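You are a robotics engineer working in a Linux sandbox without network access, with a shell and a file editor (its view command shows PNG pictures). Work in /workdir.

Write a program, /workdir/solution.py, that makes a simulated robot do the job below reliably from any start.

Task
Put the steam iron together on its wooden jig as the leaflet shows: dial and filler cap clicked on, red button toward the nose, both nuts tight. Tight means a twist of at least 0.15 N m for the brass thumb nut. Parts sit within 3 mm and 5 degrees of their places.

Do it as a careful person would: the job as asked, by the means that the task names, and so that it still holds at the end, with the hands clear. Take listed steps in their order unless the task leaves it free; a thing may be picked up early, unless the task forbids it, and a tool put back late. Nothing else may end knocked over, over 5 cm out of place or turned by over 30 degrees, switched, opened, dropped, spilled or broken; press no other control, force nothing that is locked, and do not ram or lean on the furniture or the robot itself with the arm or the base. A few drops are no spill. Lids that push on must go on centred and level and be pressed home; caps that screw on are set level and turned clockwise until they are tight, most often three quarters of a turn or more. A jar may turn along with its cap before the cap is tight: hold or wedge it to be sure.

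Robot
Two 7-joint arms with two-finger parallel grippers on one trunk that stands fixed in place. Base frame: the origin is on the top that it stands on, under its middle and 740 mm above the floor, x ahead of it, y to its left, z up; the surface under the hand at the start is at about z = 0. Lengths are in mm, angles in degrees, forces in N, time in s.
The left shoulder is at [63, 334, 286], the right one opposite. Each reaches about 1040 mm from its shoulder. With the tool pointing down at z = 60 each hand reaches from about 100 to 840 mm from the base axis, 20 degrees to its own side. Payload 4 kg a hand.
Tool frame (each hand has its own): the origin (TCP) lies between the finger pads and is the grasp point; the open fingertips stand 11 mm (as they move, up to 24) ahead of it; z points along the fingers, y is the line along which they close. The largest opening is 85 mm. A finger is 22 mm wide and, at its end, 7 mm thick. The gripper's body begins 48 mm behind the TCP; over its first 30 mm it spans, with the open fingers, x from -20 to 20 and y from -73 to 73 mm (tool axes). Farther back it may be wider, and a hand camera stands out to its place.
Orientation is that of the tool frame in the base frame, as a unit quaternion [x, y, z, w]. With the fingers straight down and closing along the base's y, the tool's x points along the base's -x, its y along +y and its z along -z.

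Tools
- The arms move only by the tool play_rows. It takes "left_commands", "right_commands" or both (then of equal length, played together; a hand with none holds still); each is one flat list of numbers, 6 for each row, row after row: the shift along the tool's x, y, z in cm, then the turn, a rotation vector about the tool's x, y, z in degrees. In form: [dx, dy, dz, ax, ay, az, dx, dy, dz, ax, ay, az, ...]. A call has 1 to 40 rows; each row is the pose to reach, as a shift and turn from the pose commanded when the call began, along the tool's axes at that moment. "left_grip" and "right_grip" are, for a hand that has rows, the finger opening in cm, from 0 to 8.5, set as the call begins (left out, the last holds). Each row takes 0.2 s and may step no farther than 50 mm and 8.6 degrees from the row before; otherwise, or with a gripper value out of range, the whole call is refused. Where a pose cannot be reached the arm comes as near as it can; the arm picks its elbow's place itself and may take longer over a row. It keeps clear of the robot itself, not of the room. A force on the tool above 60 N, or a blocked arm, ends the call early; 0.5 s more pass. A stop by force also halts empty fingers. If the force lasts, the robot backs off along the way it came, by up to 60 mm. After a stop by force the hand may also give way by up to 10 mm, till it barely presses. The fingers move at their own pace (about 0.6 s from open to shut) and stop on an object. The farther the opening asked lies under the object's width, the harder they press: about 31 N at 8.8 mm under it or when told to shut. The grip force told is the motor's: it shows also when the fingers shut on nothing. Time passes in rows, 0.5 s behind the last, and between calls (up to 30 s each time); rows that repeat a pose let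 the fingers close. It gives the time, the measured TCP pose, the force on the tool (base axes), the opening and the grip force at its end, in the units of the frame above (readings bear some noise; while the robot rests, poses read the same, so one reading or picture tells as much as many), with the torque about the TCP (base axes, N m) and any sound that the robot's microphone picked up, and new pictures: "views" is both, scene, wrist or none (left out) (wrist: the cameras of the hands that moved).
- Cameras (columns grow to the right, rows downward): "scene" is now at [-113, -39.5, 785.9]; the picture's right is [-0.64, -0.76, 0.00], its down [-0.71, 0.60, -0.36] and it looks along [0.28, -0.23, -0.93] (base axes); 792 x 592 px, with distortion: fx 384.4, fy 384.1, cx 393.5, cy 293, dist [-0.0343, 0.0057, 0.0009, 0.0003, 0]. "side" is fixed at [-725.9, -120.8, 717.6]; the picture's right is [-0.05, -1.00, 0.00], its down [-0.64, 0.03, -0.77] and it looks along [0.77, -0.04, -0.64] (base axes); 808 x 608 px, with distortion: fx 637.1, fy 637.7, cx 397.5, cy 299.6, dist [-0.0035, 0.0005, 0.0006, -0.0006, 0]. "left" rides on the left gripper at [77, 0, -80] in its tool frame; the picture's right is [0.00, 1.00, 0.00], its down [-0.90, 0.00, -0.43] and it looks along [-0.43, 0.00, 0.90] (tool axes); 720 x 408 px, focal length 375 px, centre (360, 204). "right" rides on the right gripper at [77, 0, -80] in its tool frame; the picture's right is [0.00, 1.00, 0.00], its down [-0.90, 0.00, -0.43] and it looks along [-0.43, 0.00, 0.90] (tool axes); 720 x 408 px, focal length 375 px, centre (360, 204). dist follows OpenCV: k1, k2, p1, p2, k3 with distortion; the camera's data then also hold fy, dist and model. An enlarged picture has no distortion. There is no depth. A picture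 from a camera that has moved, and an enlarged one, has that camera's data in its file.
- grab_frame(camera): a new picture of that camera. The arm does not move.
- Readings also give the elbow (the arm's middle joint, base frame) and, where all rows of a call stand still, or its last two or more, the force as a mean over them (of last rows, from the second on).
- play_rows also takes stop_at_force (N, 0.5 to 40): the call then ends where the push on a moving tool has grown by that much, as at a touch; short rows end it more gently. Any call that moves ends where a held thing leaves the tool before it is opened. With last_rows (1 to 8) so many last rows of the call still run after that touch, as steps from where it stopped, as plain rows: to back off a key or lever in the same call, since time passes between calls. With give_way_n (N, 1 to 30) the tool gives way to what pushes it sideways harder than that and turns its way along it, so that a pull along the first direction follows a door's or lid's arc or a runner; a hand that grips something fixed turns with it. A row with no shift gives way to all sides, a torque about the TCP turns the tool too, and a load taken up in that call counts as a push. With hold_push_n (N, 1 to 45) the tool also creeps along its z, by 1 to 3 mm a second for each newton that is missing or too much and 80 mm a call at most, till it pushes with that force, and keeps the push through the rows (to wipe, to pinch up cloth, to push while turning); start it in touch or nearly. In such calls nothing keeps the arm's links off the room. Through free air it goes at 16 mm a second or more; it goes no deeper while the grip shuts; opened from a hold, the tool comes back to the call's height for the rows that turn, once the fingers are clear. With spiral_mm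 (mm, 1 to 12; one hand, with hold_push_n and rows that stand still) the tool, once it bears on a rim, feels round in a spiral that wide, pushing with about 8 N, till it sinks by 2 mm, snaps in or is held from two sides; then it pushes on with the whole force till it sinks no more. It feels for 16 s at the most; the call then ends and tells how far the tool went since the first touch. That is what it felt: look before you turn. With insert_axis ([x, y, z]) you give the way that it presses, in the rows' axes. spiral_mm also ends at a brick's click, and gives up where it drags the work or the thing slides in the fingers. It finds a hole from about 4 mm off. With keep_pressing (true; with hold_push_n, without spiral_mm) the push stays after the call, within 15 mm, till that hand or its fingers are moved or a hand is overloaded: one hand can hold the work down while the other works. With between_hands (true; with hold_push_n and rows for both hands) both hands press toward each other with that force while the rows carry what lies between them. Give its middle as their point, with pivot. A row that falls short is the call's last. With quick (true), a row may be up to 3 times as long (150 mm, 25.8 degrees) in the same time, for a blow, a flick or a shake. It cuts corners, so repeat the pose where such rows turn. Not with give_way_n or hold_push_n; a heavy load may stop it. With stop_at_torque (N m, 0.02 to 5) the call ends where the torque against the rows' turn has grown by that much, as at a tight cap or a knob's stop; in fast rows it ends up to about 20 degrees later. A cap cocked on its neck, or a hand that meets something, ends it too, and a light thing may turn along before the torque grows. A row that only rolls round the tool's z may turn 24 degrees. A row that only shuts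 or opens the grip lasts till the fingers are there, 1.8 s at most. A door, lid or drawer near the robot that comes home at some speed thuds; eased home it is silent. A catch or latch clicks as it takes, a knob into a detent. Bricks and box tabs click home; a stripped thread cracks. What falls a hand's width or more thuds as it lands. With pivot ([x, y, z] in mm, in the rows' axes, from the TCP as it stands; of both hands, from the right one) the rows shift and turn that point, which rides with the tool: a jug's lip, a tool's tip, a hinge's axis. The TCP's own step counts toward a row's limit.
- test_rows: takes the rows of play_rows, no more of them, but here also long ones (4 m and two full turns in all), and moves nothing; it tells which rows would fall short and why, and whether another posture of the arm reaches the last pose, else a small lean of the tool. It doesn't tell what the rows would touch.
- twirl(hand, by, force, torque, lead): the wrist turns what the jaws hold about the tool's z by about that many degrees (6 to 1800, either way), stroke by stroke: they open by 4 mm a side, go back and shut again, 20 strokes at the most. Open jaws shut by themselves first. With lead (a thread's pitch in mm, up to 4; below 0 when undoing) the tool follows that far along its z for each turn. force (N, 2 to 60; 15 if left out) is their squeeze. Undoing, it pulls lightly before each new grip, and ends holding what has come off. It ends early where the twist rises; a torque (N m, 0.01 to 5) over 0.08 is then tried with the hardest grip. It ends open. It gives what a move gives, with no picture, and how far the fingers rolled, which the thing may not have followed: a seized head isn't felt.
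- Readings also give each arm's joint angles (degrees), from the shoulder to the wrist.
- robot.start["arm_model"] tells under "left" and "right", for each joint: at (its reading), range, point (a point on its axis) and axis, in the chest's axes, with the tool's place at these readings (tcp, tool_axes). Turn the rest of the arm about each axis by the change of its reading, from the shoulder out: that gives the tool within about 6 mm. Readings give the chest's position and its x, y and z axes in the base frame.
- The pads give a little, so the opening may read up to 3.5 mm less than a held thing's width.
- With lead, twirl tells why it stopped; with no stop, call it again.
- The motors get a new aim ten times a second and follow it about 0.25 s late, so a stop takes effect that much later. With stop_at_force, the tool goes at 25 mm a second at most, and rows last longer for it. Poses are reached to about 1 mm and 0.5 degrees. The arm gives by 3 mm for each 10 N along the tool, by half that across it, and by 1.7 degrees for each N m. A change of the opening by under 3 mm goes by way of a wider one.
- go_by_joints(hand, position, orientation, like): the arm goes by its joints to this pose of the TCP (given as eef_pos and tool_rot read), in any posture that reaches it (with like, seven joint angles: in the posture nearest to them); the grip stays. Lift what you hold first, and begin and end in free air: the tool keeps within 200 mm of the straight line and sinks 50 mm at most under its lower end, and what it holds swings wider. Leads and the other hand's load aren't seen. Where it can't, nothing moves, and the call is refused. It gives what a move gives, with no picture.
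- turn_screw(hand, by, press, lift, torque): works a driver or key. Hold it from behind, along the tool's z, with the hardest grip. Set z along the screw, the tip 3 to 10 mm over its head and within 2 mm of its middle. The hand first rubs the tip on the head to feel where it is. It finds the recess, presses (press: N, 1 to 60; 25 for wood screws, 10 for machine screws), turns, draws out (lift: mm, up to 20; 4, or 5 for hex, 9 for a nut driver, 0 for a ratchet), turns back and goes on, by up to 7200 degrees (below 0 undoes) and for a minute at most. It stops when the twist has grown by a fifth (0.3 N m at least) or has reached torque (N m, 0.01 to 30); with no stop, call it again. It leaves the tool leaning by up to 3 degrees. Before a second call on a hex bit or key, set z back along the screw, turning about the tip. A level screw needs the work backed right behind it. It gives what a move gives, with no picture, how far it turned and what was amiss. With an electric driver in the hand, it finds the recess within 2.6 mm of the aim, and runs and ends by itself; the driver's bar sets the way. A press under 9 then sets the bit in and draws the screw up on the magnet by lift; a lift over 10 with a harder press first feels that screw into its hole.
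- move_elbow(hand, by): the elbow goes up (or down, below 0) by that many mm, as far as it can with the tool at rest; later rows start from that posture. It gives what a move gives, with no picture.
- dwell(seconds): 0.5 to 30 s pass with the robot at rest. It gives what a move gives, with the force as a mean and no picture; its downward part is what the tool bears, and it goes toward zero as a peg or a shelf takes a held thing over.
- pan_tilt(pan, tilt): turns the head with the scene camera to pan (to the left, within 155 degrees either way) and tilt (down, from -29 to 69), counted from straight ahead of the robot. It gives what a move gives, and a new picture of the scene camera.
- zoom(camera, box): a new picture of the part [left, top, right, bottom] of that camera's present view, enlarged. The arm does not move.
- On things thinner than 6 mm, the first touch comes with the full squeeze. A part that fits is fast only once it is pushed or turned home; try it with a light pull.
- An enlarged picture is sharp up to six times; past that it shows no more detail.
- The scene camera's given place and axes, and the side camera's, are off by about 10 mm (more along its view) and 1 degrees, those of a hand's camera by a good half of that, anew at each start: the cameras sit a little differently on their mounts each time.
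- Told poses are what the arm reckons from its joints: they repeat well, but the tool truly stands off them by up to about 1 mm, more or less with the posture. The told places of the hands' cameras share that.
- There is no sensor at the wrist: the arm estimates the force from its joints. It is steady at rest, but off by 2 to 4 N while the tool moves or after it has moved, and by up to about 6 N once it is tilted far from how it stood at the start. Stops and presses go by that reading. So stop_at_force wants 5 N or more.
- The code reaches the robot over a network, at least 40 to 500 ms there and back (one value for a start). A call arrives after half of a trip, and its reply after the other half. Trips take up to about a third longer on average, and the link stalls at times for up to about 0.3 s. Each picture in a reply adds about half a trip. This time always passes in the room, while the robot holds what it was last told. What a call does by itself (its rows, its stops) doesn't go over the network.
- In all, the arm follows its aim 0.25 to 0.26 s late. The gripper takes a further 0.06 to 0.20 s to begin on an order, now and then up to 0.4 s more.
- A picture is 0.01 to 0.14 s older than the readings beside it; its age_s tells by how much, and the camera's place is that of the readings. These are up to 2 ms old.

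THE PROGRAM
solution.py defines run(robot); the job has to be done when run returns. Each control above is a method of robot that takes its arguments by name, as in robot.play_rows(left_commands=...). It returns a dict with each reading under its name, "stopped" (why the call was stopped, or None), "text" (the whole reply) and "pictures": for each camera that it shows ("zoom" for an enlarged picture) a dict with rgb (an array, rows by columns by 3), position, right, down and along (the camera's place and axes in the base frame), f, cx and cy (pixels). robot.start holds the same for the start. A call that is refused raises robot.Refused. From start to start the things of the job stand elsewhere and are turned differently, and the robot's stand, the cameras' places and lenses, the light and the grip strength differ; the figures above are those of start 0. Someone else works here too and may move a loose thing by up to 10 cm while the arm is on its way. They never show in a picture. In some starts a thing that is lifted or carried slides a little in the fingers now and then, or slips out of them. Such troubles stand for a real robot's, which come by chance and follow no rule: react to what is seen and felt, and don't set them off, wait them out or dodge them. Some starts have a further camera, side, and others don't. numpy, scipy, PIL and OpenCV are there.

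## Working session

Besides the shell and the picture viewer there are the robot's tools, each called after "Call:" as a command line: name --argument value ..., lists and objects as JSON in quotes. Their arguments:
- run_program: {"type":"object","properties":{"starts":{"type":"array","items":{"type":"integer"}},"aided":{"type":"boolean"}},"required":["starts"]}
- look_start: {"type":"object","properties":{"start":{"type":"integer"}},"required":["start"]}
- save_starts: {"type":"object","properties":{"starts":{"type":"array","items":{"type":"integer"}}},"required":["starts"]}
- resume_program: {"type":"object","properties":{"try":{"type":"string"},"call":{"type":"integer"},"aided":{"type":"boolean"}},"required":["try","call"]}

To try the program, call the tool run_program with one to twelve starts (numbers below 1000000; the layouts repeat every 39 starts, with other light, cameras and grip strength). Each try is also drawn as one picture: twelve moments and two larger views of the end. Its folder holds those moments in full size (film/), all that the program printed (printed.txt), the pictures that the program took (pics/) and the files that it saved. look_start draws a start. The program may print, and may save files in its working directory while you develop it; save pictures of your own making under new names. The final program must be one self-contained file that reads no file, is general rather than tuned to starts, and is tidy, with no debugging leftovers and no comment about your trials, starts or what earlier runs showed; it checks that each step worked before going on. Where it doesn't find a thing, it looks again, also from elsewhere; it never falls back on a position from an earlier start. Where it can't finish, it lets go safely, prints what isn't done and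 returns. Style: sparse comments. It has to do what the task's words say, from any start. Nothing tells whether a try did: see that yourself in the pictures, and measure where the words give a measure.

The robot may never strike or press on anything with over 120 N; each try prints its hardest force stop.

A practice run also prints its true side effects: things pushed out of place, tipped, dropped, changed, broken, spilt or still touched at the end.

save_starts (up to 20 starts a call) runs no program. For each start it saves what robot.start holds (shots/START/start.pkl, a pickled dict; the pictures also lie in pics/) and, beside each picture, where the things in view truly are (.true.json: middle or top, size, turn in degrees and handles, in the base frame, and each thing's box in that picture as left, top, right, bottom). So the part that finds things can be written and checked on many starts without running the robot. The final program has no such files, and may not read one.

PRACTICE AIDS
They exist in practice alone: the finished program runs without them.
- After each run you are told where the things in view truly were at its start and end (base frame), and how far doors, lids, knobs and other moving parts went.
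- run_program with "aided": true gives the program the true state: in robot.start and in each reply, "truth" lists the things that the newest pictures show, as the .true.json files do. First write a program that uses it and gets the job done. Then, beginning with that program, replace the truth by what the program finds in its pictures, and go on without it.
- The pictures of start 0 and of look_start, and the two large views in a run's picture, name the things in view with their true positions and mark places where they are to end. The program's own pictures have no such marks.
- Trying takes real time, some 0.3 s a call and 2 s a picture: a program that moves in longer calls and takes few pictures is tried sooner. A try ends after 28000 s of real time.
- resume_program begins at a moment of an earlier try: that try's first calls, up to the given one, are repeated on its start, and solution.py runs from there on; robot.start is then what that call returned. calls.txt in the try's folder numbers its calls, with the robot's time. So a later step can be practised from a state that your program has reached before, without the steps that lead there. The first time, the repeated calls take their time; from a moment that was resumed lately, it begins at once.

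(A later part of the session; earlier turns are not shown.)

```bash
cd /workdir && grep -E "##|down|Trace|Error|Trouble" runs/011_start28/printed.txt | cut -c1-200 | sed 's/  */ /g'
```

```text
[129] down 28 [-0.38 -0.09 27.32] None
[134] down 9.5 [0.06 0.12 9.51] None
[161] down 103 [ -0.37 -0.2 103.09] None
[162] down 8 [ 0.53 0.3 93.59] row 5: FORCE; 
[164] down -2 [ 0.43 0.2 -0.01] row 28: FORCE; 
[198] down 4 [-0.34 -0.12 5.02] None
[199] ## above z[-0.34 -0.12 5.02] F[-0.6 -1.7 1.1] T[ 0.36 -0.16 0.08] w38.2 ([69.0, 86.0], 1, 130.0)
[201] ## push z[0.26 0.08 3.42] F[-0.3 -1.2 0.7] T[ 0.24 -0.12 0.05] w38.2 ([68.0, 85.0], 1, 130.0)
[203] ## push z[0.36 0.08 2.92] F[ 0.4 -0.6 0.3] T[0.13 0.01 0.02] w38.2 ([67.0, 84.0], 1, 130.0)
[205] ## push z[0.36 0.18 2.02] F[-0.1 -2.1 0.3] T[ 0.34 -0.05 0.04] w38.2 ([66.0, 83.0], 1, 130.0)
[207] ## push z[0.36 0.18 2.02] F[ 0.2 -1.8 0.4] T[ 0.33 -0.01 0.04] w38.2 ([66.0, 83.0], 1, 130.0)
[209] ## push z[0.36 0.18 1.12] F[-0.2 -1.5 1.5] T[ 0.28 -0.01 -0.01] w38.2 ([65.0, 82.0], 1, 130.0)
[211] ## push z[0.36 0.18 0.72] F[ 0.3 -1.6 3.2] T[0.29 0.03 0.02] w38.2 ([65.0, 82.0], 1, 130.0)
[213] ## push z[ 0.06 0.08 -0.18] F[-0.2 -1.5 3.4] T[0.22 0.13 0.03] w38.2 heard: snap ([64.0, 81.0], 1, 130.0)
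[215] ## push z[ 0.06 0.08 -0.18] F[-0.3 -1.3 4.2] T[0.2 0.11 0.05] w38.2 ([64.0, 81.0], 1, 130.0)
[217] ## push z[ 0.06 0.08 -0.18] F[-1. -1.7 7.4] T[0.21 0.09 0.03] w38.2 ([64.0, 81.0], 1, 130.0)
[219] ## push z[ 0.16 0.08 -0.18] F[-1.3 -2. 10. ] T[0.25 0.15 0.04] w38.2 ([64.0, 81.0], 1, 130.0)
[221] ## push z[ 0.16 0.08 -0.18] F[-1.9 -2.2 12.6] T[0.27 0.13 0.03] w38.2 ([64.0, 81.0], 1, 130.0)
[223] ## push z[ 0.16 0.08 -0.18] F[-2.4 -2.5 15.5] T[0.25 0.15 0.02] w38.2 ([64.0, 81.0], 1, 130.0)
[225] ## open z[ 0.16 -0.02 -0.08] F[ 0.1 -1.3 1. ] T[ 0.24 -0.07 0.05] w60.5 ([64.0, 80.0], 0, 130.0)
[227] ## dwell z[ 0.06 -0.02 -0.18] F[ 0.2 -1.2 1. ] T[ 0.27 -0.06 0.07] w60.5 ([64.0, 80.0], 0, 130.0)
[229] ## shut z[ 0.06 -0.02 -0.18] F[ 0.1 -1.4 0.7] T[ 0.27 -0.07 0.05] w38.2 ([64.0, 80.0], 0, 131.0)
[231] ## pull z[ 0.06 -0.02 -0.18] F[-2.5 -3.7 11.4] T[ 0.17 -0.02 0.04] w38.2 ([64.0, 80.0], 0, 130.0)
[233] ## pull z[ 0.06 -0.02 -0.18] F[-1.3 -1.5 9.6] T[0.23 0.03 0.02] w38.2 ([64.0, 80.0], 0, 131.0)
[235] ## pull z[ 0.16 -0.02 -0.18] F[-0.9 -1.4 5.8] T[ 0.23 -0.02 0.01] w38.2 ([64.0, 80.0], 0, 131.0)
[237] ## pull z[ 0.16 -0.02 -0.18] F[-1. -1.6 6.1] T[ 0.28 -0.02 0.03] w38.2 ([64.0, 80.0], 0, 131.0)
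[239] ## pull z[ 0.16 -0.02 -0.18] F[-0.3 -1.5 3.5] T[ 0.28 -0.02 0.02] w38.2 ([64.0, 80.0], 0, 131.0)
[241] ## pull z[ 0.06 -0.02 -0.18] F[ 0.1 -1.3 0.8] T[ 0.29 -0.05 0.05] w38.2 ([64.0, 80.0], 0, 131.0)
[243] ## pull z[-0.04 -0.22 0.22] F[ 0.1 -1.6 0.9] T[ 0.3 -0.06 0.03] w38.2 ([65.0, 81.0], 0, 131.0)
[245] ## pull z[ 0.06 -0.32 0.92] F[ 0.3 -1.3 0.6] T[0.27 0.01 0.06] w38.2 ([65.0, 82.0], 0, 131.0)
[247] ## pull z[ 0.16 -0.22 1.32] F[-0.1 -1.1 0.1] T[ 0.2 -0.12 0.04] w38.2 ([66.0, 82.0], 0, 131.0)
[249] ## pull z[-0.14 -0.22 2.82] F[-0.1 -1.5 -0.8] T[ 0.3 -0.06 0.03] w38.2 ([67.0, 83.0], 0, 131.0)
[251] ## pull z[ 0.16 -0.12 3.32] F[ 0.1 -1.8 -0.5] T[ 0.34 -0.04 0.05] w38.2 ([68.0, 84.0], 0, 131.0)
[253] ## pull z[ 0.16 -0.12 3.82] F[ 0.2 -1.7 -0.7] T[ 0.32 -0.02 0.05] w38.2 ([68.0, 85.0], 0, 131.0)
[255] ## push z[ 0.16 -0.02 3.42] F[ 0.5 -2.1 -1.1] T[ 0.37 -0.02 0.09] w38.2 ([68.0, 84.0], 0, 131.0)
[257] ## push z[-0.14 -0.12 2.62] F[ 0.1 -2. -0.7] T[ 0.4 -0.08 0.08] w38.2 ([67.0, 83.0], 0, 131.0)
[259] ## push z[-0.04 -0.12 1.62] F[-0.1 -2.2 -0.2] T[ 0.45 -0.11 0.11] w38.2 ([66.0, 82.0], 0, 131.0)
[261] ## push z[ 0.06 -0.12 1.02] F[ 0. -2.6 0. ] T[ 0.51 -0.05 0.06] w38.2 ([66.0, 82.0], 0, 131.0)
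[263] ## push z[-0.04 0.08 0.22] F[-0.4 -2.5 -0.1] T[ 0.49 -0.12 0.09] w38.2 ([65.0, 81.0], 0, 131.0)
[265] ## push z[-0.04 0.08 -0.18] F[-1. -2.6 0.2] T[ 0.5 -0.19 0.06] w38.2 ([64.0, 80.0], 0, 131.0)
[267] ## push z[ 0.06 0.08 -0.28] F[-1.6 -3.1 3.3] T[ 0.52 -0.24 0.08] w38.2 ([64.0, 80.0], 0, 131.0)
[269] ## push z[ 0.06 0.08 -0.28] F[-1.5 -3.1 3.5] T[ 0.53 -0.18 0.06] w38.2 ([64.0, 80.0], 0, 131.0)
[271] ## push z[ 0.16 0.08 -0.28] F[-2. -3.2 6.5] T[ 0.49 -0.12 0.09] w38.2 ([64.0, 80.0], 0, 131.0)
[273] ## push z[ 0.16 0.08 -0.28] F[-2.5 -3.5 9.3] T[ 0.52 -0.12 0.07] w38.2 ([64.0, 80.0], 0, 131.0)
[275] ## push z[ 0.16 0.08 -0.28] F[-2.7 -3.6 12.2] T[ 0.52 -0.06 0.07] w38.2 ([64.0, 80.0], 0, 131.0)
[277] ## push z[ 0.16 -0.02 -0.38] F[-3.4 -3.9 15.1] T[ 0.53 -0.08 0.1 ] w38.2 ([64.0, 80.0], 0, 131.0)
[279] ## push z[ 0.26 -0.02 -0.38] F[-3.4 -3.6 14.9] T[ 0.5 -0.1 0.09] w38.2 ([64.0, 80.0], 0, 131.0)
[281] ## push z[ 0.26 -0.02 -0.38] F[-4. -4.2 18.1] T[ 0.55 -0.14 0.03] w38.2 ([64.0, 80.0], 0, 131.0)
[312] down 4 [-0.44 0.05 3.36] None
[313] ## above z[-0.44 0.05 3.36] F[-0.7 -1.8 1.4] T[ 0.48 -0.16 0.12] w24.1 ([67.0, 83.0], 2, 20.0)
[315] ## push z[-0.04 0.05 2.96] F[-0.6 -1.3 1.5] T[ 0.4 -0.14 0.12] w24.1 ([66.0, 83.0], 2, 20.0)
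[317] ## push z[0.16 0.05 2.16] F[-1. -1. 2.] T[ 0.31 -0.15 0.1 ] w24.1 ([65.0, 82.0], 2, 20.0)
[319] ## push z[0.26 0.05 1.96] F[-1.6 -0.7 3.9] T[ 0.24 -0.21 0.1 ] w24.1 ([65.0, 82.0], 2, 20.0)
[321] ## push z[0.26 0.05 1.96] F[-1.5 -0.9 3.9] T[ 0.3 -0.2 0.12] w24.1 ([65.0, 82.0], 2, 20.0)
[323] ## push z[0.36 0.05 1.76] F[-2.1 -0.5 6.7] T[ 0.21 -0.23 0.07] w24.1 ([65.0, 82.0], 2, 20.0)
[325] ## push z[0.36 0.25 1.46] F[-1.8 -0.6 9.2] T[ 0.23 -0.13 0.07] w24.1 ([65.0, 81.0], 2, 20.0)
[327] ## push z[0.26 0.55 1.46] F[-1.4 -1.5 9. ] T[ 0.2 -0.17 0.13] w24.1 ([65.0, 81.0], 2, 19.0)
[329] ## push z[0.16 0.25 0.66] F[-3.5 -0.9 10.2] T[ 0.2 -0.25 0.15] w24.1 heard: snap ([64.0, 80.0], 0, 19.0)
[331] ## push z[0.16 0.25 0.66] F[-3.6 -0.9 12.4] T[ 0.26 -0.28 0.16] w24.1 ([64.0, 80.0], 0, 19.0)
[333] ## push z[0.26 0.25 0.56] F[-4. -0.9 15. ] T[ 0.24 -0.22 0.12] w24.1 ([64.0, 80.0], 0, 19.0)
[335] ## push z[ 0.26 0.35 -0.44] F[-3.5 -1.1 16.5] T[ 0.26 -0.13 0.14] w23.8 ([64.0, 80.0], 0, 19.0)
[337] ## open z[ 0.16 0.25 -0.44] F[-0.4 -1. 0.8] T[ 0.26 -0.09 0.08] w46.1 ([64.0, 80.0], 0, 19.0)
[339] ## dwell z[ 0.16 0.25 -0.44] F[-0.4 -0.8 0.6] T[ 0.24 -0.08 0.09] w46.1 ([64.0, 80.0], 0, 19.0)
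[341] ## shut z[ 0.16 0.25 -0.44] F[-0.4 -0.6 0.9] T[ 0.22 -0.1 0.09] w23.8 ([64.0, 80.0], 0, 19.0)
[343] ## pull z[ 0.26 0.25 -0.54] F[-2.2 -0.6 11.8] T[ 0.22 -0.05 0.07] w23.8 ([64.0, 80.0], 0, 19.0)
[345] ## pull z[ 0.36 0.25 -0.44] F[-2.1 -0.5 11.6] T[ 0.21 -0.04 0.1 ] w23.8 ([64.0, 80.0], 0, 19.0)
[347] ## pull z[ 0.26 0.25 -0.44] F[-0.6 -1.7 9. ] T[ 0.17 -0.03 0.1 ] w23.8 ([64.0, 80.0], 0, 19.0)
[349] ## pull z[ 0.36 0.25 -0.44] F[-1.4 -0.7 6.5] T[ 0.2 -0.06 0.08] w23.8 ([64.0, 80.0], 0, 19.0)
[351] ## pull z[ 0.16 0.45 -0.44] F[-0.3 -1.7 3.2] T[ 0.21 -0.14 0.08] w23.8 ([64.0, 80.0], 0, 19.0)
[353] ## pull z[ 0.06 0.45 -0.44] F[-1.6 -0.6 0.9] T[ 0.21 -0.19 0.09] w23.8 ([64.0, 80.0], 0, 19.0)
[355] ## pull z[ 0.06 0.45 -0.44] F[-1.5 -0.6 0.8] T[ 0.19 -0.18 0.1 ] w23.8 ([64.0, 80.0], 0, 19.0)
[357] ## pull z[-0.04 0.35 0.96] F[-0.4 -0.8 -0.6] T[ 0.16 -0.04 0.05] w23.8 ([65.0, 81.0], 0, 19.0)
[359] ## pull z[-0.04 0.25 1.36] F[-0.4 -0.5 0. ] T[ 0.12 -0.01 0.12] w23.8 ([66.0, 82.0], 0, 19.0)
[361] ## pull z[-0.14 0.35 2.26] F[-0.2 -1. 0.4] T[0.14 0. 0.11] w23.8 ([67.0, 83.0], 1, 19.0)
[363] ## pull z[-0.14 0.15 2.86] F[-0.5 -0.8 -0.5] T[ 0.15 -0.04 0.07] w23.8 ([67.0, 84.0], 1, 19.0)
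[365] ## pull z[-0.24 0.15 3.56] F[-0.2 -0.8 -0.5] T[ 0.24 -0.03 0.11] w23.8 ([68.0, 84.0], 1, 19.0)
[367] ## push z[-0.24 0.15 3.26] F[-0.7 -1.3 0. ] T[ 0.27 -0.08 0.06] w23.8 ([67.0, 84.0], 1, 19.0)
[369] ## push z[-0.14 0.05 2.86] F[-1. -1.7 0.8] T[ 0.31 -0.18 0.07] w23.8 ([67.0, 83.0], 1, 19.0)
[371] ## push z[-0.34 0.15 1.26] F[-0.5 -1.2 0.3] T[ 0.24 -0.19 -0.03] w23.8 ([66.0, 82.0], 1, 19.0)
[373] ## push z[-0.34 0.15 1.26] F[-0.7 -1.2 0.4] T[ 0.25 -0.2 -0.05] w23.8 ([66.0, 82.0], 1, 19.0)
[375] ## push z[-0.34 0.15 0.26] F[-0.5 -1.6 0.4] T[ 0.33 -0.17 0.02] w23.8 ([65.0, 81.0], 0, 19.0)
[377] ## push z[-0.04 0.15 -0.14] F[ 0.1 -1.3 3.2] T[ 0.26 -0.14 0.05] w23.8 ([64.0, 80.0], 0, 19.0)
[379] ## push z[-0.14 0.15 -0.14] F[-0.1 -1.4 4.6] T[ 0.24 -0.11 0.06] w23.8 ([64.0, 80.0], 0, 19.0)
[381] ## push z[-0.14 0.15 -0.14] F[-0.6 -1.5 7.3] T[ 0.25 -0.1 0.04] w23.8 ([64.0, 80.0], 0, 19.0)
[383] ## push z[-0.04 0.15 -0.14] F[-1.1 -1.3 10.3] T[ 0.19 -0.09 0.05] w23.8 ([64.0, 80.0], 0, 19.0)
[385] ## push z[-0.04 0.15 -0.14] F[-1. -1.3 10.2] T[ 0.23 -0.1 0.02] w23.8 ([64.0, 80.0], 0, 19.0)
[387] ## push z[-0.04 0.15 -0.24] F[-1.4 -0.9 13.2] T[ 0.17 -0.06 0.05] w23.8 ([64.0, 80.0], 0, 19.0)
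[389] ## push z[ 0.06 0.15 -0.24] F[-2. -1.3 16. ] T[ 0.21 -0.09 0.07] w23.8 ([64.0, 80.0], 0, 19.0)
[391] ## push z[ 0.16 0.25 -1.04] F[-2. -1.4 16.7] T[ 0.23 -0.04 0.05] w23.8 ([64.0, 80.0], 0, 19.0)
[424] down 75 [-0.19 -0.42 74.51] None
[425] down 8 [-0.09 -0.32 8.21] None
[426] down -3 [ 0.71 1.08 -0.39] row 9: FORCE; 
[461] down 2 [ 0.2 -0.47 3.81] None
[462] ## contact z[ 0.2 -0.47 3.81] F[-0.5 -2.3 3.7] T[ 0.23 -0.15 0.19] w24.1 ([135.0, 148.0], 0, 135.0)
[464] ## twirl z[ 0.7 -1.07 2.31] F[-0.8 -1.7 0.8] T[ 0.34 -0.23 -0.09] w36.0 fingers rolled: 360.0 / strokes: 3 ([134.0, 147.0], 0, 134.0)
[466] ## twirl z[ 0.4 -1.17 1.81] F[-0.7 -2. 0.4] T[ 0.35 -0.19 0. ] w36.7 fingers rolled: 360.0 / strokes: 4 ([133.0, 146.0], 0, 134.0)
[470] ## twirl z[ 0.1 -2.37 0.81] F[ 0.1 -1.8 1.3] T[0.4 0.05 0.01] w36.0 fingers rolled: 360.0 / strokes: 3 ([132.0, 145.0], 0, 133.0)
[476] ## twirl z[-0.3 -2.07 1.01] F[-1.2 -1.8 1.1] T[ 0.43 -0.22 -0.01] w35.6 fingers rolled: 360.0 / strokes: 3 ([131.0, 144.0], 0, 130.0)
[482] ## twirl z[-0.2 -1.57 1.41] F[-0.1 -1.5 0. ] T[ 0.33 -0.13 0.06] w35.6 fingers rolled: 360.0 / strokes: 3 ([131.0, 144.0], 0, 126.0)
[488] ## twirl z[-0.3 -1.27 0.01] F[ 0.5 -2. 0.4] T[ 0.53 -0.05 -0.04] w35.3 fingers rolled: 360.0 / strokes: 5 ([130.0, 143.0], 0, 123.0)
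[494] ## twirl z[-0.5 -0.97 2.31] F[-0.6 -1.3 -0.3] T[ 0.28 -0.2 0.07] w35.3 fingers rolled: 52.0 / strokes: 2 / stopped: the twist at the wrist rose to the torque asked for ([130.0, 143.0], 0, 75
[497] ## shut z[-0.4 -0.37 0.31] F[-1.4 -3.6 0.8] T[0.49 0.02 0.08] w23.8 ([130.0, 143.0], 0, 75.0)
[499] ## turn z[-0.2 -0.27 0.31] F[-0.6 -3.1 1.8] T[ 0.43 -0.14 0.1 ] w23.0 ([130.0, 143.0], 0, 75.0)
[501] ## turn z[-0.2 0.03 0.41] F[ 0.3 -1.3 0. ] T[ 0.17 -0.05 0.21] w23.0 ([130.0, 143.0], 0, 74.0)
[503] ## turn z[-0.3 0.33 0.01] F[ 0.2 -2.6 1.7] T[ 0.42 -0.07 0.2 ] w23.8 ([130.0, 143.0], 0, 73.0)
[505] ## turn z[-0.1 0.43 0.01] F[ 1. -1.6 1.1] T[ 0.32 -0.02 0.13] w24.1 ([130.0, 143.0], 0, 73.0)
[507] ## turn z[-0. 0.43 0.01] F[ 0.7 -1.5 0.7] T[ 0.3 -0.06 0.12] w24.1 ([130.0, 143.0], 0, 73.0)
[509] ## turn z[0.2 0.23 0.01] F[ 0.7 -2.2 1.3] T[ 0.32 -0.01 0.11] w23.8 ([130.0, 143.0], 0, 73.0)
[511] ## turn z[0.4 0.13 0.21] F[-0.5 -1.2 0.7] T[ 0.31 -0.23 0.06] w23.0 ([130.0, 143.0], 0, 73.0)
[513] ## turn z[0.5 0.03 0.21] F[ 0.3 -1.3 1.6] T[ 0.2 -0.11 0.24] w22.7 ([130.0, 143.0], 0, 73.0)
[517] ## shut z[-0.3 -0.47 -0.09] F[-0.9 -2. 0.7] T[ 0.31 -0.08 -0.02] w23.8 ([130.0, 143.0], 0, 73.0)
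[519] ## turn z[-0.2 -0.37 0.01] F[-1.6 -2.4 1.2] T[ 0.35 -0.13 -0.11] w23.0 ([130.0, 143.0], 0, 73.0)
[521] ## turn z[-0.3 0.13 0.01] F[-1.3 -1.4 1.5] T[ 0.28 -0.15 -0.07] w22.7 ([130.0, 143.0], 0, 73.0)
[523] ## turn z[-0.1 -0.17 0.01] F[-0.4 -2.2 -0.4] T[ 0.33 -0.22 0.1 ] w23.0 ([130.0, 143.0], 0, 72.0)
[525] ## turn z[-0. 0.33 0.01] F[ 0.2 -1.4 0.7] T[ 0.21 -0.19 0.21] w23.8 ([130.0, 143.0], 0, 72.0)
[527] ## turn z[0.2 0.43 0.01] F[ 0.4 -1.2 2.2] T[ 0.23 -0.1 0.1 ] w24.1 ([130.0, 143.0], 0, 72.0)
[529] ## turn z[ 0.3 0.53 -0.09] F[0.1 0.9 0.6] T[ 0.26 -0.34 0.03] w24.1 ([130.0, 143.0], 0, 72.0)
[531] ## turn z[ 0.2 -0.17 -0.09] F[-0.9 -0.5 1.9] T[-0.01 -0.13 -0.15] w23.8 ([130.0, 143.0], 0, 72.0)
[533] ## turn z[ 0.5 0.33 -0.09] F[ 0.5 -1.5 1.1] T[ 0.25 -0.05 0.15] w22.7 ([130.0, 143.0], 0, 72.0)
[537] ## shut z[-0.3 -0.37 0.01] F[-3.1 -1.1 1.1] T[ 0.08 -0.16 0.09] w23.8 ([130.0, 143.0], 0, 72.0)
[539] ## turn z[-0.2 -0.27 -0.09] F[-1.4 -1.6 0.4] T[ 0.2 -0.35 0.07] w23.8 ([130.0, 143.0], 0, 72.0)
[541] ## turn z[-0.2 -0.17 0.01] F[-0.7 -0.5 1. ] T[ 0.17 -0.19 0.2 ] w22.7 ([130.0, 143.0], 0, 72.0)
[543] ## turn z[-0.1 0.03 0.01] F[-0.3 -1.8 0.1] T[ 0.32 -0.21 0.28] w23.0 ([130.0, 143.0], 0, 71.0)
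[545] ## turn z[-0. 0.13 -0.09] F[-0.1 -2.2 1.2] T[ 0.36 -0.13 0.13] w23.8 ([130.0, 143.0], 0, 71.0)
[547] ## turn z[ 0.2 0.43 -0.09] F[ 0.1 -1.8 1.3] T[0.28 0.01 0.07] w24.1 ([130.0, 143.0], 0, 71.0)
[549] ## turn z[ 0.4 0.73 -0.09] F[-0.7 -0.5 0.9] T[ 0.13 -0.2 0.13] w24.1 ([130.0, 143.0], 0, 71.0)
[551] ## turn z[ 0.4 0.13 -0.09] F[ 0.3 -1.6 1.3] T[ 0.22 -0.19 0. ] w23.8 ([130.0, 143.0], 0, 71.0)
[553] ## turn z[ 0.5 0.23 -0.09] F[ 0.6 -1. 0.4] T[ 0.08 -0.11 0.05] w22.7 ([130.0, 143.0], 0, 71.0)
[588] down 2 [0.81 0.19 5.71] row 22: FORCE; 
[589] ## contact z[0.81 0.19 5.71] F[ 0.6 -2.2 0.5] T[ 0.37 -0.09 0.05] w24.1 ([135.0, 148.0], 0, -16.0)
[591] ## twirl z[ 0.51 -0.71 4.41] F[-0.7 -2. -0.4] T[ 0.25 -0.18 -0.04] w36.7 fingers rolled: 360.0 / strokes: 3 ([134.0, 147.0], 0, -13.0)
[593] ## twirl z[ 0.21 -0.51 3.51] F[-1.6 -2. 0.3] T[ 0.33 -0.2 -0.09] w36.0 fingers rolled: 360.0 / strokes: 3 ([133.0, 146.0], 0, -4.0)
[598] ## twirl z[ 0.21 -0.91 0.61] F[ 1.2 -1.1 -0.4] T[ 0.17 0.11 -0.02] w35.3 fingers rolled: 360.0 / strokes: 3 ([132.0, 145.0], 0, -3.0)
Traceback (most recent call last):
<run_path>.Trouble: the right arm falls short
```

```bash
cd /workdir && grep -E "heard" runs/011_start28/printed.txt | grep -v "##" | cut -c1-200 | sed 's/  */ /g'; grep -E "^\[(15[0-9]|16[0-9])\]" runs/011_start28/printed.txt | grep -E "held|TRUE|off|inspect" | cut -c1-170; ls runs/011_start28 | grep -v jpg
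```

```text
[212] > play_rows {} t 342.8 [ 311.7 -231.3 90.5] F [-0.2 -1.5 3.4] w 38.2 23.4 | None | / heard: snap
[328] > play_rows {} t 448.7 [ 312. -331.9 91.6] F [-3.5 -0.9 10.2] w 24.1 23.6 | None | / heard: snap
[152]   held 0.91 215 [-0.02 -0.01 -0.31  0.    0.32 -0.01] se [0.05 0.04 0.14 0.05 0.13 0.04] lean 0.32
[152]    TRUE tank [447.0, 123.0, 49.0] 110.0 0 [30.0, 67.0] est [447.49 122.22  30.41] 110.22 0.32
[157]   held 0.86 216 [-0.07 -0.05  0.13  0.    0.    0.01] se [0.05 0.05 0.16 0.05 0.13 0.04] lean 0.11
[157]    TRUE tank [310.0, -260.0, 182.0] -90.0 0 [163.0, 201.0] est [ 310.08 -259.03  163.18] -90.19 0.11
[157]   inspect 1.0 29 [-0.88  0.42 -0.3   0.01 -0.01 -0.02] pl[0. 0. 0.] sh[-0.02 -0.08  0.06]
[157]   off [ 0.25 -1.21  1.9 ] [-0.05 -0.02  0.01]
[159]   held 0.83 216 [ 0.   -0.03 -0.09  0.   -0.01  0.01] se [0.05 0.05 0.15 0.05 0.13 0.04] lean 0.11
[159]    TRUE tank [311.0, -259.0, 180.0] -90.0 0 [161.0, 199.0] est [ 311.44 -258.4   161.45] -90.19 0.11
[159]   inspect 1.0 35 [-0.38 -0.18 -0.03  0.   -0.   -0.03] pl[0. 0. 0.] sh[-0.01 -0.01  0.01]
[159]   off [0.01 0.32 0.2 ] [-0.06 -0.02  0.04]
[167]   inspect 0.86 1262 [ 1.03  0.05  0.58 -0.03 -0.26 -0.01] pl[-0.37 -0.11  0.19] sh[-0.31  0.05 -0.01] ta[-0.72  0.7  -0.08  0.42  0.15  0.14]
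[167]    TRUE tank [311.0, -259.0, 55.0] -90.0 0 [36.0, 73.0] est [ 311.87 -258.7    36.75] -90.11 0.56
calls.txt
film
film.png
pics
printed.txt
solution.py
state_capp.pkl
state_dial.pkl
state_hane.pkl
state_nut1.pkl
state_shid.pkl
state_tank.pkl
```

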